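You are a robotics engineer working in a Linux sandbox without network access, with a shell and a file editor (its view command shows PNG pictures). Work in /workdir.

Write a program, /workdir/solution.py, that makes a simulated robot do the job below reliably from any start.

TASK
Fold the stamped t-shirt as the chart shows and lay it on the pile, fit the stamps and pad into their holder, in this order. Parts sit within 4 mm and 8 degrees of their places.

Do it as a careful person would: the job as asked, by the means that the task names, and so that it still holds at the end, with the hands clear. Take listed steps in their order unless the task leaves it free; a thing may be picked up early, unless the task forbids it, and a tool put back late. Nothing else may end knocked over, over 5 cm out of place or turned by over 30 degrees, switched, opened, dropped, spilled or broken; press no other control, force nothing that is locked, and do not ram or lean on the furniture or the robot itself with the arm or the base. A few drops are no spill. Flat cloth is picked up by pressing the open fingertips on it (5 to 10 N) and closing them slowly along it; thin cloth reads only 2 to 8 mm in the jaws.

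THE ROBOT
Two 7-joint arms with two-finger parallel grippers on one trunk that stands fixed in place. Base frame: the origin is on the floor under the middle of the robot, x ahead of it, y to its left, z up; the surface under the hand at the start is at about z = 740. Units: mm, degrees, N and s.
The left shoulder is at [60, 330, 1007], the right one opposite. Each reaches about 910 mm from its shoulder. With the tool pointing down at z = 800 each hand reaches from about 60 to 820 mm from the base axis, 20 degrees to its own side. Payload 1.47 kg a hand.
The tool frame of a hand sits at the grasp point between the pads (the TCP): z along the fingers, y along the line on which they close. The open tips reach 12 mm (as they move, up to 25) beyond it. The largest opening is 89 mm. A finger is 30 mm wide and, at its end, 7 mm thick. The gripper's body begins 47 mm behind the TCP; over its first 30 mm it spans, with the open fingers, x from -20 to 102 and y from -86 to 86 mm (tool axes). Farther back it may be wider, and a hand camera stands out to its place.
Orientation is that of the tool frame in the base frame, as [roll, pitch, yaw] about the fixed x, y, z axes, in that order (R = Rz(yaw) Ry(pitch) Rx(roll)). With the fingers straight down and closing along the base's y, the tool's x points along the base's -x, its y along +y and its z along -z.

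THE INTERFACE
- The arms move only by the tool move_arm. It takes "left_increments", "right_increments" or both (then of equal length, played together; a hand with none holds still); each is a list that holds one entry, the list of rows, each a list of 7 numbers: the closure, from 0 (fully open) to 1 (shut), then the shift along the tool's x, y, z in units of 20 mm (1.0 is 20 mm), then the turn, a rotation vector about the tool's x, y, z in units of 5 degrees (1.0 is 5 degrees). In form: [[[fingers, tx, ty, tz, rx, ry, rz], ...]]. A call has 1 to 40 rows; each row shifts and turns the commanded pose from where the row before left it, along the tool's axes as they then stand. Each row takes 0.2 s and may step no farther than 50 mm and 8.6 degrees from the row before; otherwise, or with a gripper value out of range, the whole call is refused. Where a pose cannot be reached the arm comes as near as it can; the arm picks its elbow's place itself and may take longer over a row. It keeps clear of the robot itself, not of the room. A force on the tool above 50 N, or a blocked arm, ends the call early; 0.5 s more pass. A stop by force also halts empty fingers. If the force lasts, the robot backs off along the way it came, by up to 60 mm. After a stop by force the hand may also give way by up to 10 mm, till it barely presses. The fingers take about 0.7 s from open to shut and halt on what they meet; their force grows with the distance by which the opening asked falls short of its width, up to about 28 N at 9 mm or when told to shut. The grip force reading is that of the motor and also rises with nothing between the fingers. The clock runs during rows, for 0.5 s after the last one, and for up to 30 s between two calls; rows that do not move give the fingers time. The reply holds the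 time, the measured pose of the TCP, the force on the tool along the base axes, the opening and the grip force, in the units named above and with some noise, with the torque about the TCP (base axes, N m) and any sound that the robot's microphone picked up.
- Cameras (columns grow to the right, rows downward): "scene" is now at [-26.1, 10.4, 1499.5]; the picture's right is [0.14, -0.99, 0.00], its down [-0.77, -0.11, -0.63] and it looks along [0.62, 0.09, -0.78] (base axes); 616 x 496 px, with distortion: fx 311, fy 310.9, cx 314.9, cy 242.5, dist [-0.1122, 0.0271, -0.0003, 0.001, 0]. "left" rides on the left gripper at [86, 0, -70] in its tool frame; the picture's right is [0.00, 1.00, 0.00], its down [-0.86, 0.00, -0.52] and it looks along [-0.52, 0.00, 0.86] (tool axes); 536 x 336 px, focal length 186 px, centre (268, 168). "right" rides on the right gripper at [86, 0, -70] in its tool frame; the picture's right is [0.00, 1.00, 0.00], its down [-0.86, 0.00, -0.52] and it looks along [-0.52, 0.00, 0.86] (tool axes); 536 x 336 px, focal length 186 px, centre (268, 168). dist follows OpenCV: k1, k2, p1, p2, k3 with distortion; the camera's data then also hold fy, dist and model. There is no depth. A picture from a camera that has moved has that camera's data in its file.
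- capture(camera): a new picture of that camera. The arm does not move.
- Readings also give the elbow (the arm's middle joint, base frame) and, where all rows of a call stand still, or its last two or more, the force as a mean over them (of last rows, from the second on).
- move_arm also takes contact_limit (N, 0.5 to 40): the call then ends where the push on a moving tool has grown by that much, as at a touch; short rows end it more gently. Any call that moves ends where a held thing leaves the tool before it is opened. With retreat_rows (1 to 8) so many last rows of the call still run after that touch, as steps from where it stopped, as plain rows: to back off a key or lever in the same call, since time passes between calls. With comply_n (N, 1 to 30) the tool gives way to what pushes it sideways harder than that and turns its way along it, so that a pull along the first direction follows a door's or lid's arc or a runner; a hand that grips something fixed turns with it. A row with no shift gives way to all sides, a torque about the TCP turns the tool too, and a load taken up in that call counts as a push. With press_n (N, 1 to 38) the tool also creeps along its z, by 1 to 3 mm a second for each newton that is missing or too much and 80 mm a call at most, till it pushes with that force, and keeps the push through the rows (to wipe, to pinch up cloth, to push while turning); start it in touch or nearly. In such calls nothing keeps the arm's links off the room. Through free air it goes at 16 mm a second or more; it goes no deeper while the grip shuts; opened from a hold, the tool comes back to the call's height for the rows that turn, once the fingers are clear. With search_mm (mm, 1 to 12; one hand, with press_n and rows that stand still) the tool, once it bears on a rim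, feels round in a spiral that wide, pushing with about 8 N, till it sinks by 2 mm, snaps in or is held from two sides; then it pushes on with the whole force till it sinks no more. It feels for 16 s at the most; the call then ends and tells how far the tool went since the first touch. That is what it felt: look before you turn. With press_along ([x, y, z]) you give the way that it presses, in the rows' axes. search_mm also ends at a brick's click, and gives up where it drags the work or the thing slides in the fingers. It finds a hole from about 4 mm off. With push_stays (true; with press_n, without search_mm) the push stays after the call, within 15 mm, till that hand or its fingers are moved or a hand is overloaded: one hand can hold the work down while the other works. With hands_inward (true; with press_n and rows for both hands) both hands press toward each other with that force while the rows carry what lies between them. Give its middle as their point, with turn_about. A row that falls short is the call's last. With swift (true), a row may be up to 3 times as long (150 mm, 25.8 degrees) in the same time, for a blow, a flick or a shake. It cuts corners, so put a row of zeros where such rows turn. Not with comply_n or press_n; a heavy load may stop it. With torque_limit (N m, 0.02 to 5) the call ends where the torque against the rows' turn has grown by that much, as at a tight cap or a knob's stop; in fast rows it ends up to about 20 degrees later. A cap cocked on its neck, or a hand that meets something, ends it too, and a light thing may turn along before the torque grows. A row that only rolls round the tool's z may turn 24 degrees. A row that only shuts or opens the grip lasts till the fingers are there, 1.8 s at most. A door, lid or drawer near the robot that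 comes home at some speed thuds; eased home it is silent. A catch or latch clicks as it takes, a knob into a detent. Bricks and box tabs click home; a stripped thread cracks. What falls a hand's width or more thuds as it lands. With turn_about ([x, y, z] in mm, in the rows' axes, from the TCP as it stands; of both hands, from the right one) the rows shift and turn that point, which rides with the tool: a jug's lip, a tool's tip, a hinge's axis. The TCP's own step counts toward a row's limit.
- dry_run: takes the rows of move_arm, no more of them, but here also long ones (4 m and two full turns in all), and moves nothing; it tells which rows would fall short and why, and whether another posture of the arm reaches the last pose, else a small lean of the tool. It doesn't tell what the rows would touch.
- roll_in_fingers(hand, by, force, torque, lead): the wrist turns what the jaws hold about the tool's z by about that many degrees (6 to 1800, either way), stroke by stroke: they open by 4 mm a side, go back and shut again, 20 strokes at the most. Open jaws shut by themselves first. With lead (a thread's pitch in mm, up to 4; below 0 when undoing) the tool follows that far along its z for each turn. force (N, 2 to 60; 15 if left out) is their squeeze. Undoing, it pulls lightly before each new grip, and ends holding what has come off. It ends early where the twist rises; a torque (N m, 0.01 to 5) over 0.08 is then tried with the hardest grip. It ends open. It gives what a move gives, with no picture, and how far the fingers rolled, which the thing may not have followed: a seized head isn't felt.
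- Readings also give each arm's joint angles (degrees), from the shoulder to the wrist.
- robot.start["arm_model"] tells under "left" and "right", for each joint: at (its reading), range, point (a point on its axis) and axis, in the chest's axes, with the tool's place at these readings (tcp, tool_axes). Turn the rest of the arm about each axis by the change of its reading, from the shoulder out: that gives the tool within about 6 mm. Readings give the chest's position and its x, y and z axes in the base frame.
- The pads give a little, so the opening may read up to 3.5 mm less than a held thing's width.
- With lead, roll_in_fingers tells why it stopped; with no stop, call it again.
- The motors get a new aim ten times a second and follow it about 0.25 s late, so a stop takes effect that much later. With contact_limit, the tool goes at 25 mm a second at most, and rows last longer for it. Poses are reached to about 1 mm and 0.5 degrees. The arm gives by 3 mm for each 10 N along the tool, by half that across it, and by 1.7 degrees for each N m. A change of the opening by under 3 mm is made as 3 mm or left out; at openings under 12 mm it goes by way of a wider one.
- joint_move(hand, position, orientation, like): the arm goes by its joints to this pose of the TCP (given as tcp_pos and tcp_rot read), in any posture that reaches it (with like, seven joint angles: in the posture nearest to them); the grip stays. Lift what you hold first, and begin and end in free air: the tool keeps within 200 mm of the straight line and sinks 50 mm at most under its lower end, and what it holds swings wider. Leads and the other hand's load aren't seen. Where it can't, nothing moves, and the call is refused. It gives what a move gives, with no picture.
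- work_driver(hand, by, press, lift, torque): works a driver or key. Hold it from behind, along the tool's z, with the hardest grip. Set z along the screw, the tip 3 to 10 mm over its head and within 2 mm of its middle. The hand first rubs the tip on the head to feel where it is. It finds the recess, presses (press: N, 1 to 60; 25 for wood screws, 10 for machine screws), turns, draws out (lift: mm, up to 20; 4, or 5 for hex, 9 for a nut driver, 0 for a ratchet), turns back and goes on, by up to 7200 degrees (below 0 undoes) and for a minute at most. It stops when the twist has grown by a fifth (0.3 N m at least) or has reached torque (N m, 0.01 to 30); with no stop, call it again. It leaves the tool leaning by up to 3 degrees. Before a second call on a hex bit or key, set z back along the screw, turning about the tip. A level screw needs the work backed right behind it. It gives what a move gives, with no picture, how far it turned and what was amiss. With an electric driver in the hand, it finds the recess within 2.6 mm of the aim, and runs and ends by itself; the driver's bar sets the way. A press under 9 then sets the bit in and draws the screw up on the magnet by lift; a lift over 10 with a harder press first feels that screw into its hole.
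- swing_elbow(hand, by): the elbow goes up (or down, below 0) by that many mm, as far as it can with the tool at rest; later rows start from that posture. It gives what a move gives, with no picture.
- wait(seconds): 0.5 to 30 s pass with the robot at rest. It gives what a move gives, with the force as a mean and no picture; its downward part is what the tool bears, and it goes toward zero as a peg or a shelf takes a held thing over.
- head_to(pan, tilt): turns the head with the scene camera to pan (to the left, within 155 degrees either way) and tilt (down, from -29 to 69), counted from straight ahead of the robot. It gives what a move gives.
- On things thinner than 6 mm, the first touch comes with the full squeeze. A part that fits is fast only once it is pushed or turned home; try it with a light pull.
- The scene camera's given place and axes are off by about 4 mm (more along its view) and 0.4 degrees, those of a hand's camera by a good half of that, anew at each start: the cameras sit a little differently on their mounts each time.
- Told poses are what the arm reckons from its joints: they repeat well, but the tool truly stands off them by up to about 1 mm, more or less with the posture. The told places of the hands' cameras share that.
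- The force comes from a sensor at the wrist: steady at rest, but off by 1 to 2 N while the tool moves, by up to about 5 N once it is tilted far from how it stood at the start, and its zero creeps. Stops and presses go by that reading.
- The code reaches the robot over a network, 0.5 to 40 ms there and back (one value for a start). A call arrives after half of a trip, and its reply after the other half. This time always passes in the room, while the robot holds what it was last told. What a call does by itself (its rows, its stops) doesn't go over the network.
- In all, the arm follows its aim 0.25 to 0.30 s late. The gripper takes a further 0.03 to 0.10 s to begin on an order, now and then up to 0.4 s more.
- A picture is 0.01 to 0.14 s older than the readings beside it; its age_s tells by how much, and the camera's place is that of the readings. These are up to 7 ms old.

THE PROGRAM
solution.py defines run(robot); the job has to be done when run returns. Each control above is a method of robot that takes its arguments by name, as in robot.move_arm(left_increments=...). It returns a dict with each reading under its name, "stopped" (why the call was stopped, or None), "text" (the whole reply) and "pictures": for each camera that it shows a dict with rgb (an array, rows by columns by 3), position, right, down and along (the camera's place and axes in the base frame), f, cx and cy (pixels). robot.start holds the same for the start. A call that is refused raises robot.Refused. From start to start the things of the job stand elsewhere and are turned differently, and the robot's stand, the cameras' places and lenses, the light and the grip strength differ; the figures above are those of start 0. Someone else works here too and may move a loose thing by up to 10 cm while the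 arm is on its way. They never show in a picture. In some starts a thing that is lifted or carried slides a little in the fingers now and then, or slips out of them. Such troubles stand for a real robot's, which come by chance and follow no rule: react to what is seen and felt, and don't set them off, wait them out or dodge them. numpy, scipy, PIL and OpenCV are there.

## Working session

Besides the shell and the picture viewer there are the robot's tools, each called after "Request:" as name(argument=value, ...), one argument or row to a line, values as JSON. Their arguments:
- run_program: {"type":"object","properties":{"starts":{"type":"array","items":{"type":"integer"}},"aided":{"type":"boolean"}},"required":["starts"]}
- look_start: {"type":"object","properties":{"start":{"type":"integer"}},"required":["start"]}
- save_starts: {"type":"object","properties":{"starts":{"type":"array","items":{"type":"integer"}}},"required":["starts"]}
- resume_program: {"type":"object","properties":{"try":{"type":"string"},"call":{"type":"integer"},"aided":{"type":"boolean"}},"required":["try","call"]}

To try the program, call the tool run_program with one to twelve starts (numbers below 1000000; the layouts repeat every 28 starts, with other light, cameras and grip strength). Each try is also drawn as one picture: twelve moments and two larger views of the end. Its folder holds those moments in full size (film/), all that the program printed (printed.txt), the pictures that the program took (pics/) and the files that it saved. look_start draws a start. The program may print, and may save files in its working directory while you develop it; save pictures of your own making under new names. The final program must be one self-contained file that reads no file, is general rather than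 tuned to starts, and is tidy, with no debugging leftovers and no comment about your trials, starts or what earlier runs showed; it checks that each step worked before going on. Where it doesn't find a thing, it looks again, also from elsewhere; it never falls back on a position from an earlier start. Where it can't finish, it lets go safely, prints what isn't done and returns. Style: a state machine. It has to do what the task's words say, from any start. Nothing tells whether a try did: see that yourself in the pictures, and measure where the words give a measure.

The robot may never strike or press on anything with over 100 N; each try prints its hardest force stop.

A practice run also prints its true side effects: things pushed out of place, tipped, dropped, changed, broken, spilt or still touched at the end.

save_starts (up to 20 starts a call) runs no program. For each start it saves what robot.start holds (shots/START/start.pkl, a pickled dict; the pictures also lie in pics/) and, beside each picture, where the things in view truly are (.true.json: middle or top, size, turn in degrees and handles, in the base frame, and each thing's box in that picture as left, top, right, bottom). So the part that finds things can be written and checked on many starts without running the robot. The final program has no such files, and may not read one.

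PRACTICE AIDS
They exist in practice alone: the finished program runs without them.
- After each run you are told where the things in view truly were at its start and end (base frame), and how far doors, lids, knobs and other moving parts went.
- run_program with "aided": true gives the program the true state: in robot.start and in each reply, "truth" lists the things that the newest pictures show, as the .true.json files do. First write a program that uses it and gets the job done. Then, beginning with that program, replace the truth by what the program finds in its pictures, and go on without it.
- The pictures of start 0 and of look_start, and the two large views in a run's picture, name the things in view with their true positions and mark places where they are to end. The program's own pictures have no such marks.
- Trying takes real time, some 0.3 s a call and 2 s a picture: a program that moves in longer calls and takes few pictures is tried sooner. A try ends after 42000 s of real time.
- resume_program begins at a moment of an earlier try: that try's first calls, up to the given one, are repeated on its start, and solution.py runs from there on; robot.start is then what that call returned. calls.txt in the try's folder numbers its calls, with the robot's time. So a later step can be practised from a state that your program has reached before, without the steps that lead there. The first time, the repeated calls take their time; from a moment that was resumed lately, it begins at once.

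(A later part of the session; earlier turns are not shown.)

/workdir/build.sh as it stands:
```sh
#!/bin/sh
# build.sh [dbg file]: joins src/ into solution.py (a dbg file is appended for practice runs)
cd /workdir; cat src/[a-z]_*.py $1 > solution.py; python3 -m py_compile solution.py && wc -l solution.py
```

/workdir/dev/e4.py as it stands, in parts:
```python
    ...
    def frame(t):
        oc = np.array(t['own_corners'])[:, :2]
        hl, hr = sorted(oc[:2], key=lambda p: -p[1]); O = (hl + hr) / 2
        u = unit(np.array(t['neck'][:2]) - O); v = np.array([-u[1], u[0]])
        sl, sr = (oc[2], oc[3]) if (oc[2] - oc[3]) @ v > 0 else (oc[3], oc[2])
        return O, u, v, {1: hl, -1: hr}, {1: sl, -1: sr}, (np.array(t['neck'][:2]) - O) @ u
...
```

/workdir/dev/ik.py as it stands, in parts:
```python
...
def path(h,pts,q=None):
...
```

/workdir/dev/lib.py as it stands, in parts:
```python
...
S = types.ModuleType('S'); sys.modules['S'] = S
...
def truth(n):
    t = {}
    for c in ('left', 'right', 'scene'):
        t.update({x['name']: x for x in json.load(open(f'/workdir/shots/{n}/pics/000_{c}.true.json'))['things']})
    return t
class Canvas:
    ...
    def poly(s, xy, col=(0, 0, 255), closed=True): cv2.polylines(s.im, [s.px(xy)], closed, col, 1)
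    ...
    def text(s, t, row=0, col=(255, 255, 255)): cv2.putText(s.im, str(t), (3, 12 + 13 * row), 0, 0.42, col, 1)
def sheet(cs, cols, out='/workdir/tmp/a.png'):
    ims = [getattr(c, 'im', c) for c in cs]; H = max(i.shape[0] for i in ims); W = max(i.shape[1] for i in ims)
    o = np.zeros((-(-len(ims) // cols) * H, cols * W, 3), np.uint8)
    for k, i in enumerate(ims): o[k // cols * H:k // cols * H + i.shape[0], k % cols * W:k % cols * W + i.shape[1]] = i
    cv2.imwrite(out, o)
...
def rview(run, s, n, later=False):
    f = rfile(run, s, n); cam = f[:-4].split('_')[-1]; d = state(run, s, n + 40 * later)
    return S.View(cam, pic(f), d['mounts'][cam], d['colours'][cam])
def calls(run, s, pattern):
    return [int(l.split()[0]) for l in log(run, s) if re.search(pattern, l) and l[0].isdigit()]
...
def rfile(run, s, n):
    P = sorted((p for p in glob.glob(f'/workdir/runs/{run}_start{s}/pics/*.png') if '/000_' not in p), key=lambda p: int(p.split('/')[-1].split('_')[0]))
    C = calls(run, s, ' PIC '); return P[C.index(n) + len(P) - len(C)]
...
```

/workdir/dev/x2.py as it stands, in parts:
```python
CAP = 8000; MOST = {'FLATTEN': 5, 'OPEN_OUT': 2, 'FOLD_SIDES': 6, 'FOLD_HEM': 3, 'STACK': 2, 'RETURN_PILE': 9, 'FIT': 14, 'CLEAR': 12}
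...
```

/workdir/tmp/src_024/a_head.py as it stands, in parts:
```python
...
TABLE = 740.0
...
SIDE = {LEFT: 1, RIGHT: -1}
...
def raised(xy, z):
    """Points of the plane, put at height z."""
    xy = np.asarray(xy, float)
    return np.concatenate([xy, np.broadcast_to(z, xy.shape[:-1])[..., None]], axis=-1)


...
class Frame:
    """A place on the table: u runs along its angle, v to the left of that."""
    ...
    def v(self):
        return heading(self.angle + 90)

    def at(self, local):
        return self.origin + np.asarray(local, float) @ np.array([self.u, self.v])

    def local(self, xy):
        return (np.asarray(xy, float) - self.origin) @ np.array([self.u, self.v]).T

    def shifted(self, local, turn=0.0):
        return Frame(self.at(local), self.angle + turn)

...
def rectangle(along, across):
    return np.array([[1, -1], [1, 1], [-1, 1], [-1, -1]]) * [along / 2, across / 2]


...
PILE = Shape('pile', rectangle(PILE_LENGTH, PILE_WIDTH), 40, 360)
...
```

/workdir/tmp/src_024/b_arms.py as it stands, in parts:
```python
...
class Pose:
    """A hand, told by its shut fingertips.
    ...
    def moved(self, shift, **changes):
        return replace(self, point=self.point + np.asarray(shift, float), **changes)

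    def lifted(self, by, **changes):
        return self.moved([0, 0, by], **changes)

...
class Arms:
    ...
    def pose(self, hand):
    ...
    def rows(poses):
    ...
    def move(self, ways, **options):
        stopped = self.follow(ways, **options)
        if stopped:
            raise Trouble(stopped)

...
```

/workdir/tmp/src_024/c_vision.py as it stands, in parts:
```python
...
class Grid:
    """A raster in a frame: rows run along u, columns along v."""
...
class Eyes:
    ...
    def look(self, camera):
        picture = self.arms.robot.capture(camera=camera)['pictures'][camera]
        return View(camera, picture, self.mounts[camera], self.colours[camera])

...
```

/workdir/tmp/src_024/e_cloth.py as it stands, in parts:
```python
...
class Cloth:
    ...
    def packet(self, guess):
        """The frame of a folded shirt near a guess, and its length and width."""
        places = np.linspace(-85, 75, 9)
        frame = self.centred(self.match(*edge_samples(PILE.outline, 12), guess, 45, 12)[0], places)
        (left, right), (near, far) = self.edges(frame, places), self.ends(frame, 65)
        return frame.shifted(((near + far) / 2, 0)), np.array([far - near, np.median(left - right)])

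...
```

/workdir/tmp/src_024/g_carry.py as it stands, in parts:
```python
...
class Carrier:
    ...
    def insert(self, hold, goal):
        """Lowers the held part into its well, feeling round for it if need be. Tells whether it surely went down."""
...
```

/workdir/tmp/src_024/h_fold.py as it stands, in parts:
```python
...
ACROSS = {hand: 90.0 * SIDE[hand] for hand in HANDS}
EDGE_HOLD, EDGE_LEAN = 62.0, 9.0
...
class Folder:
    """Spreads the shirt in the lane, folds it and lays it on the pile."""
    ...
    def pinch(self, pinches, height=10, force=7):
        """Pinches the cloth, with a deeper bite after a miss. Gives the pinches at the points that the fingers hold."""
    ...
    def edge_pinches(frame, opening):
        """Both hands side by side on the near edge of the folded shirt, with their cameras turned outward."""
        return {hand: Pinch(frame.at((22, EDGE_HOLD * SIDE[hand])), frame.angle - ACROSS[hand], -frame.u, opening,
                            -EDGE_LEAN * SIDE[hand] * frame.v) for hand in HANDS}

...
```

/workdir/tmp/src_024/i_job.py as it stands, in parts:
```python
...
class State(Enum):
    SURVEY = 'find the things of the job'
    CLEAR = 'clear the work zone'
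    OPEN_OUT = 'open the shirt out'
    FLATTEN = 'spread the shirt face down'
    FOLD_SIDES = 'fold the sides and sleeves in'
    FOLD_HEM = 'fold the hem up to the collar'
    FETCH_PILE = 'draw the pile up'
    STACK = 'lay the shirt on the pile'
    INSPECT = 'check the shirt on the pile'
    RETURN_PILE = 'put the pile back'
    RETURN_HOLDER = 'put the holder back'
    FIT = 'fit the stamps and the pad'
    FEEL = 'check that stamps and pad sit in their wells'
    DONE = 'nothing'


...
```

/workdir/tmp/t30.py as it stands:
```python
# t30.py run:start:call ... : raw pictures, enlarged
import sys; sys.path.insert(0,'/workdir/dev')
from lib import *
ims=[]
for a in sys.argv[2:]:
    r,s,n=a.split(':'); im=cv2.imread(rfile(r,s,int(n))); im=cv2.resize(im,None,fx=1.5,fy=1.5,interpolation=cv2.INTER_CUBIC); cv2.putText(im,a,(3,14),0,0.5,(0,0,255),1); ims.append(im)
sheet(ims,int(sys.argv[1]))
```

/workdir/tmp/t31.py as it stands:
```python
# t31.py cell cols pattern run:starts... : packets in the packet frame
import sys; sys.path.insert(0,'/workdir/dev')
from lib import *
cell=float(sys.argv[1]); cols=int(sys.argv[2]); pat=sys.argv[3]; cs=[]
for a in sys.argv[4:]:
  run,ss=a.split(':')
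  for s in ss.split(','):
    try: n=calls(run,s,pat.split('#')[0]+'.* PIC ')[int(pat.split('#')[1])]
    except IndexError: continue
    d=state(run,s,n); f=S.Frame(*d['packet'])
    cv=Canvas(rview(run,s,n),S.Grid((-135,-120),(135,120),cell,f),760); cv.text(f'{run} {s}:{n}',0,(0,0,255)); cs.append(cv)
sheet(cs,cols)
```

```bash
cd /workdir
cat > dev/x5.py <<'E'

STOP = ('RETURN_PILE',); CAP = 9000
def stack(self, packet_length):
    def shots(*cams):
        for c in cams or ('left', 'right'): self.eyes.look(c)
    spine, pile = self.packet.shifted((-packet_length / 2, 0)), self.scene.pile.frame
    pinches = self.pinch(self.edge_pinches(spine.shifted((14, 0)), 62), height=22, force=8)
    shots()
    asides = {hand: spine.local(pinch.point)[1] for hand, pinch in pinches.items()}
    def sweep(frame, places, step):
        self.arms.move({hand: [Pose(raised(frame.at((along, asides[hand])), TABLE + height),
                                    frame.angle - ACROSS[hand], -EDGE_LEAN * SIDE[hand] * frame.v)
                               for along, height in places] for hand in HANDS}, step=step)
    edge, hang = Frame(pile.at((packet_length / 2, 0)), pile.angle + 180), PILE.height + packet_length
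    sweep(spine, [(30, 60), (30, hang + 4)], 30)
    sweep(edge, [(-45, hang + 20), (-45, hang - 25)], 30)
    shots('left', 'right', 'scene')
    sweep(edge, [(60, hang - 65), (150, PILE.height + 70), (packet_length - 22, PILE.height + 14)], 25)
    shots('left', 'right', 'scene')
    ways = {hand: [self.arms.pose(hand).moved(raised(edge.u * 44 * share / 2, 0), opening=44 * share) for share in (0.4, 0.7, 1, 1)] for hand in HANDS}
    self.arms.move(ways, step=17)
    shots()
    self.arms.move({hand: [replace(way[-1], point=way[-1].at((0, 0, -50)))] for hand, way in ways.items()}, step=17)
    shots()
Folder.stack = stack
E
python3 dev/mkresume.py 024:468:170 && ./build.sh "dev/log.py tmp/resume.py dev/x5.py"; grep -n 'def look' -A14 src/c_vision.py | head -60
```

```text
{318.9: 4424}
2197 solution.py
163:    def look(self, camera):
164-        picture = self.arms.robot.capture(camera=camera)['pictures'][camera]
165-        return View(camera, picture, self.mounts[camera], self.colours[camera])
166-
167-    def renewed(self, view):
168-        return View(view.camera, view.picture, self.mounts[view.camera], view.table_colour)
169-
170:    def look_toward(self, xy):
171-        """A picture from the head, turned to a place on the table."""
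172-        pan, tilt = bearing(xy + [120, 0]), 56.0
173-        if length(np.subtract(self.arms.readings['head pan, tilt'], [pan, tilt])) > 4:
174-            self.arms.call('head_to', pan=pan, tilt=tilt)
175-        return self.look('scene')
176-
177-    def trued(self, camera):
178-        return any(view.camera == camera for view, _ in self.heights)
179-
180-    def gauge(self, view, item):
181-        """Notes how high a camera truly stood, by the size that a thing has in its picture."""
182-        self.heights.append((view, view.position[2] - seeming_lift(view, item)[0]))
183-
184-    def calibrate(self, sightings, trust):
```

Request:
resume_program(
  try="024_start468",
  call=170,
  aided=true,
)

```text
start 468: the program ran to its end; ended at 347 s after 26 calls; force stops 0; side effects: shirt pile was pushed out of place; picture: runs/025_start468/film.png
truly, at the start (base frame, mm): stamped t-shirt middle [512.0, -183.0, 766.0], its own corners (two of the hem, then the upper outer ends) [[531.0, -186.0, 741.0], [489.0, -135.0, 741.0], [462.0, -102.0, 745.0], [588.0, -245.0, 741.0]], the middle of its top edge [495.0, -69.0, 741.0], 24% lying open; stamp holder middle [549.0, 150.0, 748.0], turned 174.0 degrees; round fabric stamp middle [354.0, 64.0, 754.0], turned 166.0 degrees; square fabric stamp middle [332.0, 286.0, 754.0], turned -122.0 degrees; hexagon fabric stamp middle [426.0, 35.0, 754.0], turned -4.0 degrees; oblong fabric stamp middle [402.0, 228.0, 754.0], turned 87.0 degrees; fabric ink pad middle [489.0, 338.0, 751.0], turned -164.0 degrees; folding chart middle [716.0, -263.0, 873.0], turned -88.0 degrees; folded t-shirt middle [380.0, -403.0, 771.0], turned -63.0 degrees; folded t-shirt middle [387.0, -398.0, 750.0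], turned -66.0 degrees
truly, at the end (base frame, mm): stamped t-shirt middle [444.0, -185.0, 795.0], its own corners (two of the hem, then the upper outer ends) [[344.0, -229.0, 790.0], [343.0, -156.0, 788.0], [411.0, -139.0, 791.0], [423.0, -239.0, 801.0]], the middle of its top edge [333.0, -195.0, 784.0], 25% lying open; stamp holder middle [644.0, 392.0, 748.0], turned -180.0 degrees; round fabric stamp middle [245.0, 344.0, 754.0], turned -105.0 degrees; square fabric stamp middle [372.0, 424.0, 754.0], turned -123.0 degrees; hexagon fabric stamp middle [405.0, 344.0, 754.0], turned -4.0 degrees; oblong fabric stamp middle [325.0, 360.0, 754.0], turned 86.0 degrees; fabric ink pad middle [484.0, 375.0, 751.0], turned -164.0 degrees; folded t-shirt middle [442.0, -186.0, 771.0], turned 94.0 degrees; folded t-shirt middle [430.0, -192.0, 750.0], turned 91.0 degrees; folding chart middle [717.0, -263.0, 873.0], turned -88.0 degrees; bar tray middle [538.0, 900.0, 745.0], turned -90.0 degrees; side bar middle [573.0, 825.0, 752.0], turned 0.0 degrees
```

```bash
cd /workdir; cat runs/025_start468/log.txt | cut -c1-200 | sed 's/ j\[[^]]*\]//g'; ls runs/025_start468/pics | grep png | tail -20
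```

```text
== STACK call 1 t 319
2 travel<close_view<look_closely<stack 6 t322 R2209 r[489, 32, 1029] o88.3 F[0, 0, 0] 
3 close_view<look_closely<stack PIC right [[531, -9, 785], [544, 59, 793], [499, 67, 755], [501, -21, 749]] neck [594, 21, 742] top 798.0
  .. centred (504.4,24.4,1.4)
  .. packet ('(491.6,24.1,1.4)', [201, 170])
4 travel<pinch<stack<stack 15 t326 R2219 l[393, 87, 842] o62.1 F[1, 0, 1] r[399, -44, 843] o62.4 F[0, 0, 0] 
5 pinch<stack<stack 2 t327 R2230 l[394, 87, 782] o62.1 F[1, 0, 1] r[398, -44, 782] o62.4 F[0, 1, 0] 
6 pinch<stack<stack 13 t330 R2330 l[424, 86, 774] o7.7 F[-2, 0, 8] r[427, -39, 773] o6.4 F[-2, 1, 8] 
7 shots<stack<stack PIC left [[530, -11, 785], [548, 57, 793], [500, 66, 756], [499, -22, 749]] neck [592, 19, 742] top 797.0
8 shots<stack<stack PIC right [[530, -11, 785], [548, 57, 793], [500, 66, 756], [499, -22, 749]] neck [592, 19, 742] top 797.0
9 sweep<stack<stack 9 t333 R2417 l[422, 86, 1006] o6.7 F[1, 0, 0] r[424, -42, 1004] o6.4 F[0, 1, -1] 
10 sweep<stack<stack 11 t336 R2483 l[291, -137, 979] o6.7 F[0, 0, 1] r[301, -261, 979] o6.4 F[0, 0, 0] 
11 shots<stack<stack PIC left [[306, -228, 767], [305, -171, 769], [301, -152, 842], [296, -249, 847]] neck [275, -199, 756] top 976.0
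12 shots<stack<stack PIC right [[306, -228, 767], [305, -171, 768], [301, -152, 842], [296, -249, 847]] neck [275, -199, 756] top 976.0
13 shots<stack<stack PIC scene [[306, -228, 767], [304, -171, 768], [300, -152, 842], [296, -249, 847]] neck [275, -199, 756] top 976.0
14 sweep<stack<stack 13 t339 R2584 l[515, -119, 820] o6.7 F[0, 0, 4] r[525, -244, 820] o6.4 F[-1, 1, 2] 
15 shots<stack<stack PIC left [[345, -230, 790], [344, -157, 789], [411, -139, 791], [424, -239, 801]] neck [334, -197, 784] top 818.0
16 shots<stack<stack PIC right [[345, -230, 790], [344, -157, 789], [411, -139, 791], [424, -239, 801]] neck [334, -197, 784] top 818.0
17 shots<stack<stack PIC scene [[345, -230, 790], [344, -157, 789], [411, -139, 791], [424, -239, 801]] neck [334, -197, 784] top 818.0
18 stack<stack 4 t340 R2626 l[536, -116, 818] o44.5 F[0, 0, 1] r[547, -242, 819] o44.5 F[0, 0, 0] 
19 shots<stack<stack PIC left [[344, -229, 790], [343, -156, 788], [411, -138, 791], [423, -238, 801]] neck [334, -194, 784] top 814.0
20 shots<stack<stack PIC right [[344, -229, 790], [343, -156, 788], [411, -138, 791], [423, -238, 801]] neck [334, -194, 784] top 814.0
21 stack<stack 4 t342 R2650 l[536, -110, 869] o44.0 F[1, 0, 1] r[547, -250, 869] o44.5 F[0, 0, 0] 
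22 shots<stack<stack PIC left [[344, -229, 790], [343, -156, 788], [411, -139, 791], [423, -239, 801]] neck [333, -195, 784] top 814.0
23 shots<stack<stack PIC right [[344, -229, 790], [343, -156, 788], [411, -139, 791], [423, -239, 801]] neck [333, -195, 784] top 814.0
== INSPECT call 23 t 342
24 travel<rest<close_view<sight_stack 16 t346 R2659 l[170, 730, 909] o44.0 F[1, 0, 0] 
25 travel<close_view<sight_stack<inspect 5 t347 R2662 r[442, -192, 1038] o88.8 F[0, 0, 0] 
26 close_view<sight_stack<inspect PIC right [[344, -229, 790], [343, -156, 788], [411, -139, 791], [423, -239, 801]] neck [333, -195, 784] top 814.0
== RETURN_PILE call 26 t 347
== END t 347.3 real 2663
206_right.png
209_right.png
213_left.png
214_right.png
218_left.png
219_right.png
220_scene.png
222_left.png
223_right.png
224_scene.png
226_left.png
227_right.png
229_left.png
230_right.png
233_right.png
```

```bash
cd /workdir && cat > tmp/t32.py <<'E'
# t32.py run start cols call,... : jaw pictures, cropped and brightened
import sys; sys.path.insert(0,'/workdir/dev')
from lib import *
r,s=sys.argv[1:3]; ims=[]
for n in sys.argv[4].split(','):
    f=rfile(r,s,int(n)); im=cv2.imread(f)
    if 'scene' in f: im=im[200:440,230:530]
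    else: im=im[60:336,96:441]
    im=np.clip(im*235./np.percentile(im,99),0,255).astype(np.uint8)
    im=cv2.resize(im,(431,345),interpolation=cv2.INTER_CUBIC); cv2.putText(im,f'{n} '+f.split('_')[-1][:-4],(3,14),0,0.5,(0,0,255),1); ims.append(im)
sheet(ims,int(sys.argv[3]))
E
python3 tmp/t32.py 025 468 4 7,8,11,12,15,16,19,20,22,23,13,26
```

```text
(no output)
```

View /workdir/tmp/a.png

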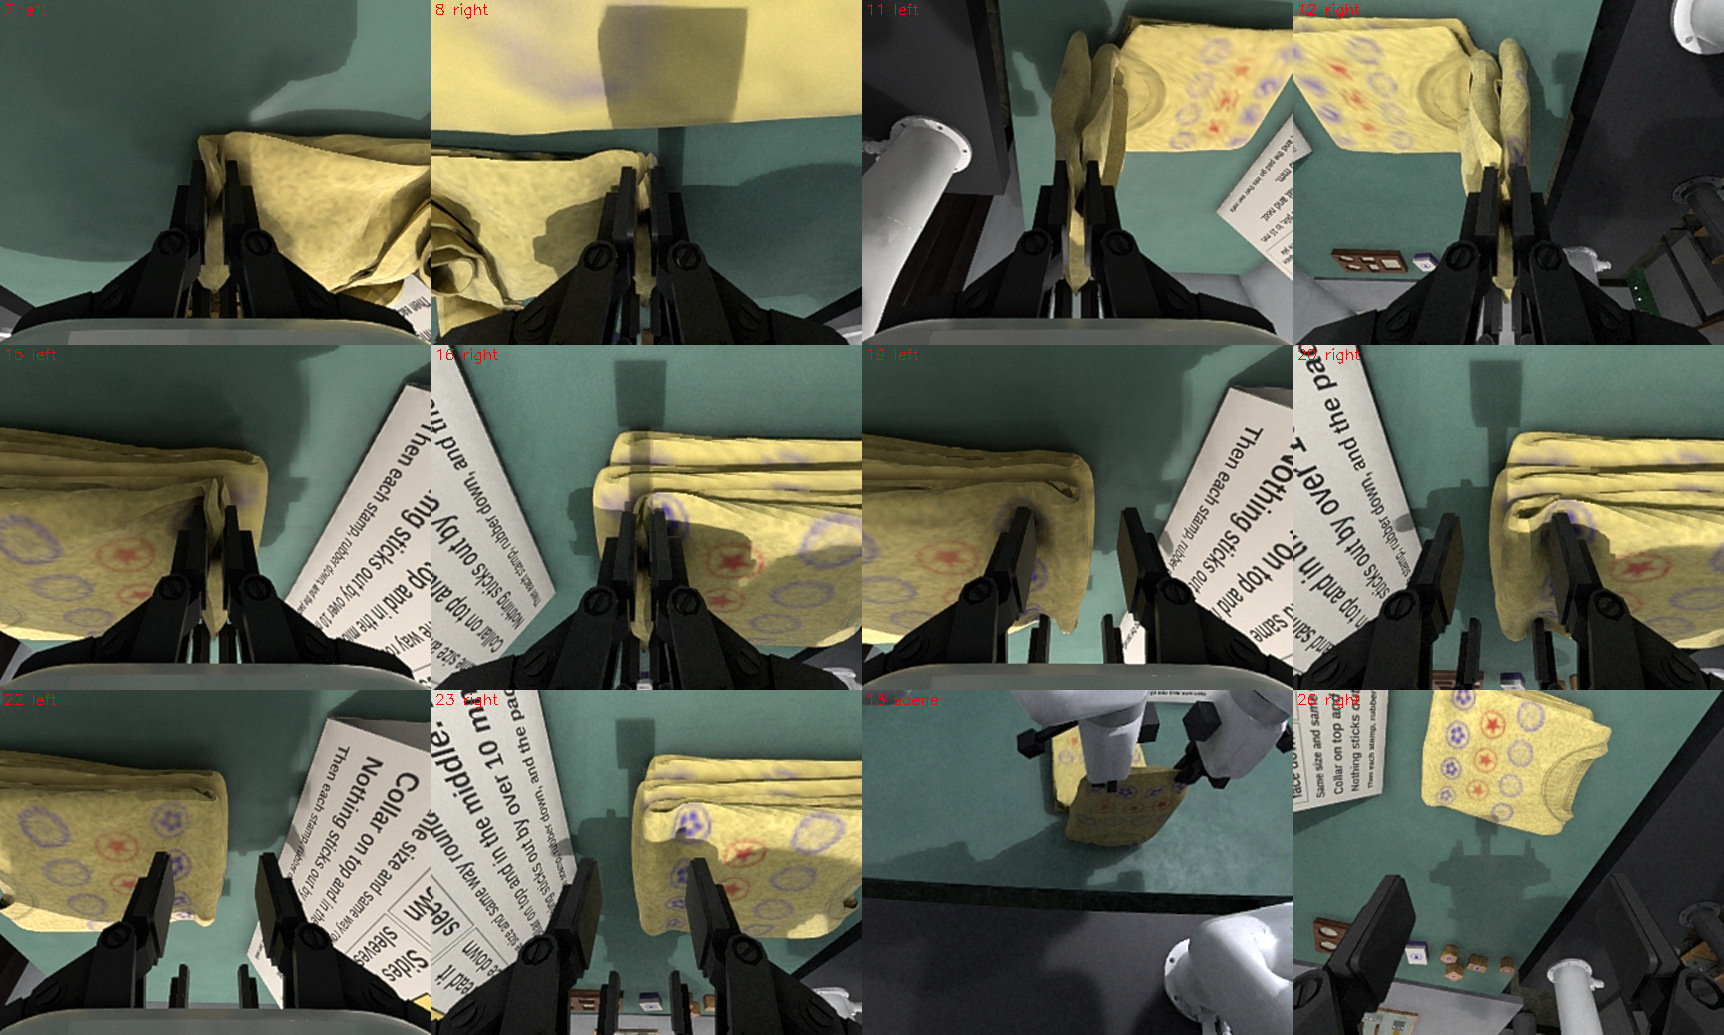

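```bash
cd /workdir && cat > dev/x5.py <<'E'

STOP = ('RETURN_PILE',); CAP = 9000
def stack(self, packet_length):
    def shots(*cams):
        for c in cams or ('left', 'right'): self.eyes.look(c)
    spine, pile = self.packet.shifted((-packet_length / 2, 0)), self.scene.pile.frame
    pinches = self.pinch(self.edge_pinches(spine.shifted((14 + JIG, 0)), 62), height=22, force=8)
    asides = {hand: spine.local(pinch.point)[1] for hand, pinch in pinches.items()}
    def sweep(frame, places, step):
        self.arms.move({hand: [Pose(raised(frame.at((p[0], asides[hand])), TABLE + p[1]),
                                    frame.angle - ACROSS[hand], -EDGE_LEAN * SIDE[hand] * frame.v, p[2] if len(p) > 2 else None)
                               for p in places] for hand in HANDS}, step=step)
    edge, hang = Frame(pile.at((packet_length / 2, 0)), pile.angle + 180), PILE.height + packet_length
    sweep(spine, [(30, 60), (30, hang + 4)], 30)
    sweep(edge, [(-45, hang + 20), (-45, hang - 25)] + [(-45, hang - 25)] * 4, 30)
    sweep(edge, [(60, hang - 65), (150, PILE.height + 70), (packet_length + END[0], PILE.height + END[1])], 25)
    shots()
    sweep(edge, [(packet_length + END[0] + a + o / 2, PILE.height + h, o) for a, h, o in REL], 17)
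    self.arms.move({hand: [self.arms.pose(hand).lifted(50)] for hand in HANDS}, step=17)
    shots()
Folder.stack = stack
E
cat > tmp/v.sh <<'E'
#!/bin/sh
# v.sh "python assignments": builds the transfer trial
cd /workdir; printf '\nJIG = 0\n%s\n' "$1" > tmp/var.py; ./build.sh "dev/log.py tmp/resume.py dev/x5.py tmp/var.py"
E
chmod +x tmp/v.sh; tmp/v.sh "END=(-26,28); REL=[(4,28,18),(10,28,31),(18,28,44),(26,28,44)]"
```

```text
2196 solution.py
```

Request:
resume_program(
  try="024_start468",
  call=170,
  aided=true,
)

```text
start 468: the program ran to its end; ended at 348 s after 18 calls; force stops 0; side effects: shirt pile was pushed out of place; picture: runs/026_start468/film.png
truly, at the start (base frame, mm): stamped t-shirt middle [512.0, -183.0, 766.0], its own corners (two of the hem, then the upper outer ends) [[531.0, -186.0, 741.0], [489.0, -135.0, 741.0], [462.0, -102.0, 745.0], [588.0, -245.0, 741.0]], the middle of its top edge [495.0, -69.0, 741.0], 24% lying open; stamp holder middle [549.0, 150.0, 748.0], turned 174.0 degrees; round fabric stamp middle [354.0, 64.0, 754.0], turned 166.0 degrees; square fabric stamp middle [332.0, 286.0, 754.0], turned -122.0 degrees; hexagon fabric stamp middle [426.0, 35.0, 754.0], turned -4.0 degrees; oblong fabric stamp middle [402.0, 228.0, 754.0], turned 87.0 degrees; fabric ink pad middle [489.0, 338.0, 751.0], turned -164.0 degrees; folding chart middle [716.0, -263.0, 873.0], turned -88.0 degrees; folded t-shirt middle [380.0, -403.0, 771.0], turned -63.0 degrees; folded t-shirt middle [387.0, -398.0, 750.0], turned -66.0 degrees
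truly, at the end (base frame, mm): stamped t-shirt middle [454.0, -188.0, 796.0], its own corners (two of the hem, then the upper outer ends) [[359.0, -235.0, 788.0], [349.0, -164.0, 787.0], [420.0, -143.0, 794.0], [444.0, -239.0, 800.0]], the middle of its top edge [343.0, -206.0, 784.0], 25% lying open; stamp holder middle [644.0, 392.0, 748.0], turned -180.0 degrees; round fabric stamp middle [245.0, 344.0, 754.0], turned -105.0 degrees; square fabric stamp middle [372.0, 424.0, 754.0], turned -123.0 degrees; hexagon fabric stamp middle [405.0, 344.0, 754.0], turned -4.0 degrees; oblong fabric stamp middle [325.0, 360.0, 754.0], turned 86.0 degrees; fabric ink pad middle [484.0, 375.0, 751.0], turned -164.0 degrees; folded t-shirt middle [442.0, -185.0, 771.0], turned 94.0 degrees; folded t-shirt middle [430.0, -192.0, 750.0], turned 91.0 degrees; folding chart middle [717.0, -263.0, 873.0], turned -88.0 degrees; bar tray middle [538.0, 900.0, 745.0], turned -90.0 degrees; side bar middle [573.0, 825.0, 752.0], turned 0.0 degrees
```

```bash
cd /workdir; tmp/v.sh "END=(-24,15); REL=[(2,15,18),(8,16,31),(16,16,44),(28,17,44)]"
```

```text
2196 solution.py
```

Request:
resume_program(
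  try="024_start468",
  call=170,
  aided=true,
)

```text
start 468: the program ran to its end; ended at 348 s after 18 calls; force stops 0; side effects: shirt pile was pushed out of place; picture: runs/027_start468/film.png
truly, at the start (base frame, mm): stamped t-shirt middle [512.0, -183.0, 766.0], its own corners (two of the hem, then the upper outer ends) [[531.0, -186.0, 741.0], [489.0, -135.0, 741.0], [462.0, -102.0, 745.0], [588.0, -245.0, 741.0]], the middle of its top edge [495.0, -69.0, 741.0], 24% lying open; stamp holder middle [549.0, 150.0, 748.0], turned 174.0 degrees; round fabric stamp middle [354.0, 64.0, 754.0], turned 166.0 degrees; square fabric stamp middle [332.0, 286.0, 754.0], turned -122.0 degrees; hexagon fabric stamp middle [426.0, 35.0, 754.0], turned -4.0 degrees; oblong fabric stamp middle [402.0, 228.0, 754.0], turned 87.0 degrees; fabric ink pad middle [489.0, 338.0, 751.0], turned -164.0 degrees; folding chart middle [716.0, -263.0, 873.0], turned -88.0 degrees; folded t-shirt middle [380.0, -403.0, 771.0], turned -63.0 degrees; folded t-shirt middle [387.0, -398.0, 750.0], turned -66.0 degrees
truly, at the end (base frame, mm): stamped t-shirt middle [457.0, -187.0, 795.0], its own corners (two of the hem, then the upper outer ends) [[361.0, -235.0, 789.0], [348.0, -166.0, 786.0], [419.0, -142.0, 792.0], [449.0, -238.0, 800.0]], the middle of its top edge [352.0, -202.0, 785.0], 26% lying open; stamp holder middle [644.0, 392.0, 748.0], turned -180.0 degrees; round fabric stamp middle [245.0, 344.0, 754.0], turned -105.0 degrees; square fabric stamp middle [372.0, 424.0, 754.0], turned -123.0 degrees; hexagon fabric stamp middle [405.0, 344.0, 754.0], turned -4.0 degrees; oblong fabric stamp middle [325.0, 360.0, 754.0], turned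 86.0 degrees; fabric ink pad middle [484.0, 375.0, 751.0], turned -164.0 degrees; folded t-shirt middle [442.0, -185.0, 771.0], turned 94.0 degrees; folded t-shirt middle [430.0, -192.0, 750.0], turned 91.0 degrees; folding chart middle [717.0, -263.0, 873.0], turned -88.0 degrees; bar tray middle [538.0, 900.0, 745.0], turned -90.0 degrees; side bar middle [573.0, 825.0, 752.0], turned 0.0 degrees
```

```bash
cd /workdir; tmp/v.sh "END=(-34,44); REL=[(5,43,16),(15,38,28),(28,32,40),(42,28,44)]"
```

```text
2196 solution.py
```

Request:
resume_program(
  try="024_start468",
  call=170,
  aided=true,
)

```text
start 468: the program ran to its end; ended at 349 s after 18 calls; force stops 0; side effects: shirt pile was pushed out of place; picture: runs/028_start468/film.png
truly, at the start (base frame, mm): stamped t-shirt middle [512.0, -183.0, 766.0], its own corners (two of the hem, then the upper outer ends) [[531.0, -186.0, 741.0], [489.0, -135.0, 741.0], [462.0, -102.0, 745.0], [588.0, -245.0, 741.0]], the middle of its top edge [495.0, -69.0, 741.0], 24% lying open; stamp holder middle [549.0, 150.0, 748.0], turned 174.0 degrees; round fabric stamp middle [354.0, 64.0, 754.0], turned 166.0 degrees; square fabric stamp middle [332.0, 286.0, 754.0], turned -122.0 degrees; hexagon fabric stamp middle [426.0, 35.0, 754.0], turned -4.0 degrees; oblong fabric stamp middle [402.0, 228.0, 754.0], turned 87.0 degrees; fabric ink pad middle [489.0, 338.0, 751.0], turned -164.0 degrees; folding chart middle [716.0, -263.0, 873.0], turned -88.0 degrees; folded t-shirt middle [380.0, -403.0, 771.0], turned -63.0 degrees; folded t-shirt middle [387.0, -398.0, 750.0], turned -66.0 degrees
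truly, at the end (base frame, mm): stamped t-shirt middle [446.0, -188.0, 795.0], its own corners (two of the hem, then the upper outer ends) [[357.0, -235.0, 790.0], [345.0, -166.0, 789.0], [415.0, -143.0, 791.0], [431.0, -241.0, 800.0]], the middle of its top edge [334.0, -208.0, 783.0], 26% lying open; stamp holder middle [644.0, 392.0, 748.0], turned -180.0 degrees; round fabric stamp middle [245.0, 344.0, 754.0], turned -105.0 degrees; square fabric stamp middle [372.0, 424.0, 754.0], turned -123.0 degrees; hexagon fabric stamp middle [405.0, 344.0, 754.0], turned -4.0 degrees; oblong fabric stamp middle [325.0, 360.0, 754.0], turned 86.0 degrees; fabric ink pad middle [484.0, 375.0, 751.0], turned -164.0 degrees; folded t-shirt middle [442.0, -185.0, 771.0], turned 94.0 degrees; folded t-shirt middle [430.0, -192.0, 750.0], turned 91.0 degrees; folding chart middle [717.0, -263.0, 873.0], turned -88.0 degrees; bar tray middle [538.0, 900.0, 745.0], turned -90.0 degrees; side bar middle [573.0, 825.0, 752.0], turned 0.0 degrees
```

```bash
cd /workdir && cat > tmp/t33.py <<'E'
# t33.py start runs... : transfer trials: top view and both sides
import sys; sys.path.insert(0,'/workdir/dev')
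from lib import *
s=sys.argv[1]; rows=[[],[],[]]
for run in sys.argv[2:]:
    n=calls(run,s,'inspect.* PIC ')[-1]
    for l in open(f'/workdir/runs/{run}_start{s}/truth.jsonl'):
        x=json.loads(l)
        sl=[t for t in x['things'] if t['name']=='folded t-shirt']
        if len(sl)==2: t=max(sl,key=lambda t:t['centre'][2]); f=S.Frame(np.array(t['centre'][:2]),t['yaw']+90)
        sh=[t for t in x['things'] if 'neck' in t]
        if sh: ne=f.local(sh[0]['neck'][:2]).round() if sl else None; top=sh[0]['top_z']
    cv=Canvas(rview(run,s,n),S.Grid((-140,-135),(140,135),0.85,f),795); cv.poly(f.at(S.rectangle(229,189)),(255,0,0)); cv.text(f'{run} neck {ne} top {top}',0,(0,0,255)); rows[0].append(cv.im)
    for k,m in enumerate(calls(run,s,'shots.* PIC ')[-2:]):
        im=cv2.imread(rfile(run,s,m))[70:300,130:410]; im=np.clip(im*235./np.percentile(im,99),0,255).astype(np.uint8)
        rows[1+k].append(cv2.resize(im,(318,261),interpolation=cv2.INTER_CUBIC))
cv2.imwrite('/workdir/tmp/a.png',np.vstack([np.hstack([i[:,:318] for i in r]) for r in rows]))
E
python3 tmp/t33.py 468 025 026 027 028
```

```text
(no output)
```

View /workdir/tmp/a.png

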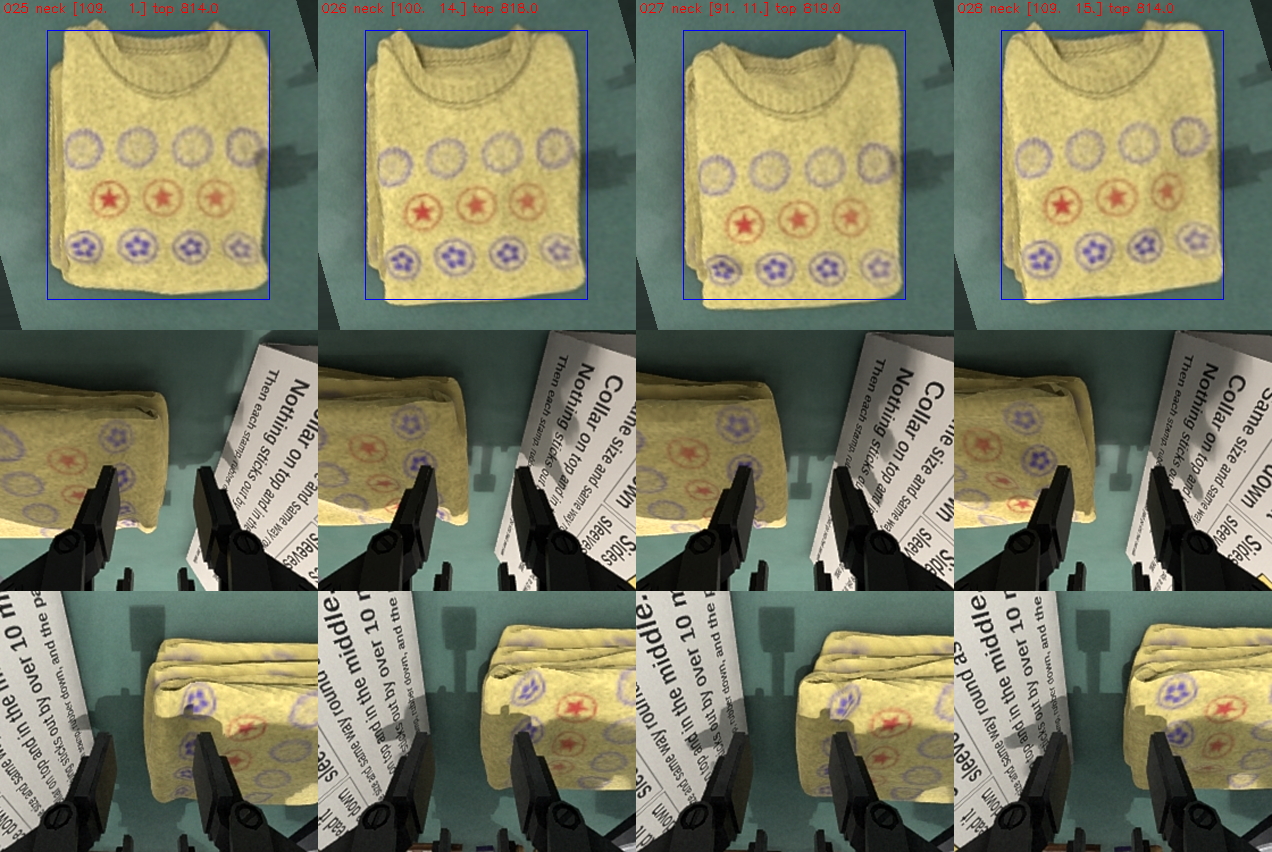

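```bash
cd /workdir && for r in 025 026 028; do grep -v '^==' runs/${r}_start468/log.txt | sed -n '6,16p' | cut -c1-170 | sed 's/ j\[[^]]*\]//g; s/<stack//g'; echo; done; grep -A12 '== STACK' runs/024_start468/log.txt | tail -7 | cut -c1-170 | sed 's/ j\[[^]]*\]//g; s/<stack//g'; head -30 runs/026_start468/calls.txt | cut -c1-100 | tail -3; tail -18 runs/026_start468/calls.txt | cut -c1-80;  tail -26 runs/025_start468/calls.txt | head -14| cut -c1-80
```

```text
5 pinch 2 t327 R2230 l[394, 87, 782] o62.1 F[1, 0, 1] r[398, -44, 782] o62.4 F[0, 1, 0] 
6 pinch 13 t330 R2330 l[424, 86, 774] o7.7 F[-2, 0, 8] r[427, -39, 773] o6.4 F[-2, 1, 8] 
7 shots PIC left [[530, -11, 785], [548, 57, 793], [500, 66, 756], [499, -22, 749]] neck [592, 19, 742] top 797.0
8 shots PIC right [[530, -11, 785], [548, 57, 793], [500, 66, 756], [499, -22, 749]] neck [592, 19, 742] top 797.0
9 sweep 9 t333 R2417 l[422, 86, 1006] o6.7 F[1, 0, 0] r[424, -42, 1004] o6.4 F[0, 1, -1] 
10 sweep 11 t336 R2483 l[291, -137, 979] o6.7 F[0, 0, 1] r[301, -261, 979] o6.4 F[0, 0, 0] 
11 shots PIC left [[306, -228, 767], [305, -171, 769], [301, -152, 842], [296, -249, 847]] neck [275, -199, 756] top 976.0
12 shots PIC right [[306, -228, 767], [305, -171, 768], [301, -152, 842], [296, -249, 847]] neck [275, -199, 756] top 976.0
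13 shots PIC scene [[306, -228, 767], [304, -171, 768], [300, -152, 842], [296, -249, 847]] neck [275, -199, 756] top 976.0
14 sweep 13 t339 R2584 l[515, -119, 820] o6.7 F[0, 0, 4] r[525, -244, 820] o6.4 F[-1, 1, 2] 
15 shots PIC left [[345, -230, 790], [344, -157, 789], [411, -139, 791], [424, -239, 801]] neck [334, -197, 784] top 818.0

5 pinch 2 t327 R31 l[395, 89, 781] o62.1 F[1, 0, 1] r[398, -44, 782] o62.4 F[0, 0, 0] 
6 pinch 13 t330 R109 l[424, 85, 774] o7.7 F[-2, 0, 9] r[429, -40, 772] o7.2 F[-1, 0, 9] 
7 sweep 9 t332 R167 l[421, 85, 1005] o7.2 F[0, 0, 0] r[423, -41, 1004] o6.7 F[0, 1, 0] 
8 sweep 15 t336 R242 l[292, -137, 979] o7.2 F[1, 0, 1] r[302, -263, 978] o6.7 F[0, 0, 0] 
9 sweep 12 t339 R325 l[511, -121, 833] o7.2 F[0, 0, 1] r[521, -246, 832] o7.2 F[-1, 0, 1] 
10 shots PIC left [[360, -236, 789], [350, -165, 787], [420, -143, 794], [445, -239, 800]] neck [344, -207, 785] top 831.0
11 shots PIC right [[360, -236, 789], [350, -165, 787], [420, -143, 794], [445, -239, 800]] neck [344, -207, 785] top 831.0
12 sweep 4 t340 R359 l[558, -116, 832] o44.5 F[0, 0, 1] r[569, -242, 831] o44.5 F[0, 0, 0] 
13 stack 3 t342 R375 l[558, -115, 882] o44.5 F[0, 1, 1] r[569, -242, 881] o44.0 F[0, 0, 0] 
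14 shots PIC left [[359, -235, 788], [349, -164, 787], [420, -143, 794], [444, -239, 800]] neck [343, -206, 784] top 818.0
15 shots PIC right [[359, -235, 788], [349, -164, 787], [420, -143, 794], [444, -239, 800]] neck [343, -206, 784] top 818.0

5 pinch 2 t327 R24 l[394, 87, 782] o62.1 F[1, 0, 1] r[398, -43, 783] o62.4 F[0, 0, 0] 
6 pinch 13 t330 R103 l[424, 85, 774] o6.7 F[-2, 0, 8] r[427, -40, 773] o7.7 F[-3, 1, 11] 
7 sweep 9 t334 R207 l[419, 85, 1005] o6.4 F[1, 0, 0] r[424, -40, 1004] o6.7 F[0, 0, 0] 
8 sweep 15 t337 R375 l[291, -138, 980] o6.4 F[0, 0, 1] r[301, -263, 980] o6.7 F[0, 1, 0] 
9 sweep 12 t340 R459 l[502, -120, 848] o6.4 F[0, 0, 1] r[513, -244, 847] o6.7 F[0, 0, 0] 
10 shots PIC left [[357, -235, 791], [346, -166, 789], [415, -143, 791], [432, -241, 800]] neck [335, -209, 784] top 844.0
11 shots PIC right [[357, -235, 791], [346, -166, 789], [415, -143, 791], [432, -241, 800]] neck [335, -208, 784] top 844.0
12 sweep 5 t342 R493 l[566, -116, 832] o43.5 F[0, 0, 1] r[576, -241, 831] o44.5 F[0, 0, 0] 
13 stack 3 t343 R507 l[566, -115, 882] o43.5 F[1, 0, 1] r[575, -240, 882] o44.5 F[0, 0, 0] 
14 shots PIC left [[357, -235, 790], [345, -166, 789], [415, -143, 791], [431, -241, 800]] neck [334, -208, 783] top 814.0
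15 shots PIC right [[357, -235, 790], [345, -166, 789], [415, -143, 791], [431, -241, 800]] neck [334, -208, 783] top 814.0

174 pinch 2 t326 R4292 l[397, 88, 782] o62.1 F[0, 0, 1] r[400, -44, 782] o62.4 F[0, 0, 0] 
175 pinch 13 t329 R4494 l[425, 85, 774] o7.2 F[-2, 0, 10] r[430, -40, 772] o7.2 F[-2, 0, 8] 
176 sweep 9 t331 R4658 l[422, 85, 1003] o6.7 F[1, 0, 0] r[424, -40, 1003] o6.7 F[0, 0, 0] 
177 sweep 11 t334 R4804 l[292, -138, 979] o6.7 F[0, 0, 1] r[301, -262, 978] o6.7 F[0, 0, 0] 
178 sweep 13 t337 R5067 l[514, -118, 819] o6.7 F[1, 0, 4] r[525, -244, 820] o7.2 F[-1, 1, 4] 
179 release 7 t339 R5173 l[535, -109, 867] o44.0 F[0, 0, 1] r[546, -251, 868] o44.5 F[0, 0, 0] 
== INSPECT call 179 t 339
28 44.3 s capture
29 48.7 s move_arm
30 51.6 s joint_move
171 319.9 s wait
172 321.9 s move_arm
173 321.9 s capture
174 325.5 s move_arm
175 326.7 s move_arm
176 329.9 s move_arm
177 332.2 s move_arm
178 335.8 s move_arm
179 338.8 s move_arm
180 338.8 s capture
181 338.8 s capture
182 340.2 s move_arm
183 341.5 s move_arm
184 341.5 s capture
185 341.5 s capture
186 346.1 s move_arm
187 347.7 s move_arm
188 347.7 s capture
171 319.9 s wait
172 321.9 s move_arm
173 321.9 s capture
174 326.3 s move_arm
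175 327.3 s move_arm
176 330.4 s move_arm
177 330.5 s capture
178 330.5 s capture
179 332.9 s move_arm
180 335.6 s move_arm
181 335.6 s capture
182 335.7 s capture
183 335.7 s capture
184 338.9 s move_arm
```

```bash
cd /workdir && python3 tmp/t30.py 2 025:468:17 025:468:15 028:468:10 028:468:11; sed -n 1,135p src/c_vision.py
```

```text
# ---------------------------------------------------------------- pictures

FINGER_ROW = 190
MOUNT_ERROR = {'scene': (2.5, 2.5, 5.0, 0.3, 0.3, 0.3), **dict.fromkeys(HANDS, (1.5, 1.5, 3.5, 0.17, 0.17, 0.17))}


class Grid:
    """A raster in a frame: rows run along u, columns along v."""

    def __init__(self, low, high, cell, frame=Frame(np.zeros(2))):
        self.low, self.cell, self.frame = np.asarray(low, float), cell, frame
        self.us, self.vs = (np.arange(start, end, cell) for start, end in zip(low, high))
        self.shape = (len(self.us), len(self.vs))
        self.xy = frame.at(np.stack(np.meshgrid(self.us, self.vs, indexing='ij'), axis=-1))

    @classmethod
    def around(cls, centre, half, cell):
        return cls(centre - half, centre + half, cell)

    def index(self, xy):
        return (self.frame.local(xy) - self.low) / self.cell

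    def read(self, image, xy):
        return ndimage.map_coordinates(image, np.moveaxis(self.index(xy), -1, 0), order=1, output=float)

    def fill(self, outline, margin=0.0):
        mask = np.zeros(self.shape, np.uint8)
        cv2.fillPoly(mask, [np.int32(np.round(self.index(outline)[:, ::-1]))], 1)
        return self.grown(mask > 0, margin)

    def depth(self, mask):
        """How far each cell lies inside the mask."""
        return np.minimum(cv2.distanceTransform(np.uint8(mask), cv2.DIST_L2, 5), 1e4) * self.cell

    def grown(self, mask, radius):
        return self.depth(~mask) <= radius

    def closed(self, mask, radius):
        return self.depth(self.grown(mask, radius)) > radius

    def opened(self, mask, radius):
        return self.grown(self.depth(mask) > radius, radius)

    def area(self, image):
        return float(image.sum()) * self.cell ** 2

    def blur(self, image, width):
        return cv2.GaussianBlur(np.float32(image), (0, 0), width / self.cell)


def largest(mask):
    labels, count = ndimage.label(mask)
    return labels == 1 + np.argmax(np.bincount(labels.ravel())[1:]) if count else mask


def chroma(rgb):
    logs = np.log(rgb + 4)
    return np.stack([logs[..., 0] - logs[..., 1], logs[..., 2] - logs[..., 1]], axis=-1)


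class View:
    """A picture with its camera. The mount is the camera's shift and turn, in its own axes."""

    def __init__(self, camera, picture, mount, table_colour=None):
        self.camera, self.picture, self.table_colour = camera, picture, table_colour
        axes = np.array([picture['right'], picture['down'], picture['along']], float)
        self.position = np.array(picture['position'], float) + mount[:3] @ axes
        self.axes = Rotation.from_rotvec(mount[3:], degrees=True).as_matrix().T @ axes
        self.focal = np.array([picture['f'], picture.get('fy', picture['f'])])
        self.centre = np.array([picture['cx'], picture['cy']])
        self.dist = np.array(picture.get('dist', np.zeros(5)), float)

    def distort(self, rays):
        x, y = rays[..., 0], rays[..., 1]
        k1, k2, p1, p2, k3 = self.dist
        r2 = np.minimum(x * x + y * y, 2.5)
        scale = 1 + r2 * (k1 + r2 * (k2 + r2 * k3))
        return np.stack([x * scale + 2 * p1 * x * y + p2 * (r2 + 2 * x * x),
                         y * scale + 2 * p2 * x * y + p1 * (r2 + 2 * y * y)], axis=-1)

    def project(self, points):
        local = (points - self.position) @ self.axes.T
        return self.distort(local[..., :2] / np.maximum(local[..., 2:], 1.0)) * self.focal + self.centre

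    def cast(self, pixels, z):
        """Where the rays of these pixels meet the height z."""
        rays = seen = (pixels - self.centre) / self.focal
        for _ in range(12):
            rays = rays + seen - self.distort(rays)
        ways = raised(rays, 1.0) @ self.axes
        return self.position[:2] + ways[..., :2] * (z - self.position[2]) / ways[..., 2:]

    def carry_to(self, xy, z, other_z):
        """Where points at height z seem to lie if they are taken to be at another height."""
        nadir, eye = self.position[:2], self.position[2]
        return nadir + (xy - nadir) * (eye - other_z) / (eye - z)

    def silhouette(self, item, z, height=None):
        """The outline that an item covers in a top view at height z."""
        heights = (item.foot, item.foot + (height or item.shape.height))
        points = np.vstack([self.carry_to(item.outline, level, z) for level in heights])
        return cv2.convexHull(np.float32(points))[:, 0]

    def rectify(self, grid, z):
        """The picture laid onto the height z, and which cells of it were seen."""
        rgb = np.float32(self.picture['rgb'])
        pixels = np.float32(self.project(raised(grid.xy, z)))
        last_row = FINGER_ROW if self.camera in HANDS else rgb.shape[0] - 2
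        seen = (pixels > 1).all(axis=-1) & (pixels < [rgb.shape[1] - 2, last_row]).all(axis=-1)
        return cv2.remap(rgb, pixels, None, cv2.INTER_CUBIC, borderMode=cv2.BORDER_REPLICATE).clip(0), seen

    def pixel_size(self, point):
        return length(point - self.position) / self.focal[0]


class TopView:
    """A view laid onto one height, with its cells sorted by their colour against the table's green."""

    def __init__(self, view, grid, z):
        self.view, self.grid, self.z = view, grid, z
        rgb, self.seen = view.rectify(grid, z)
        rgb = grid.blur(rgb, 0.6 * view.pixel_size(raised(grid.xy.mean(axis=(0, 1)), z)))
        self.red, self.blue = np.moveaxis(chroma(rgb) - view.table_colour[:2], -1, 0)
        self.light = rgb[..., 1] / view.table_colour[2]
        lit = self.seen & (self.light > 0.22)
        self.green = lit & (self.red < 0.13) & (self.blue > -0.13)
        yellow = lit & (self.blue < -0.15) & (self.blue < -0.72 * self.red)
        yellow &= grid.grown(grid.depth(yellow) > 5, 12)
        self.cloth = yellow | ndimage.binary_fill_holes(grid.closed(yellow, 18)) & lit & ~self.green
        self.wood = lit & (self.red > 0.33) & ~self.cloth
        self.grey = lit & (self.red > 0.15) & (self.red < 0.33) & (np.abs(self.blue - 0.04) < 0.13)

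    def print_map(self):
        """How strongly each cell of the cloth is printed, from 0 to 1."""
        inner = self.grid.depth(self.cloth) > 9
```

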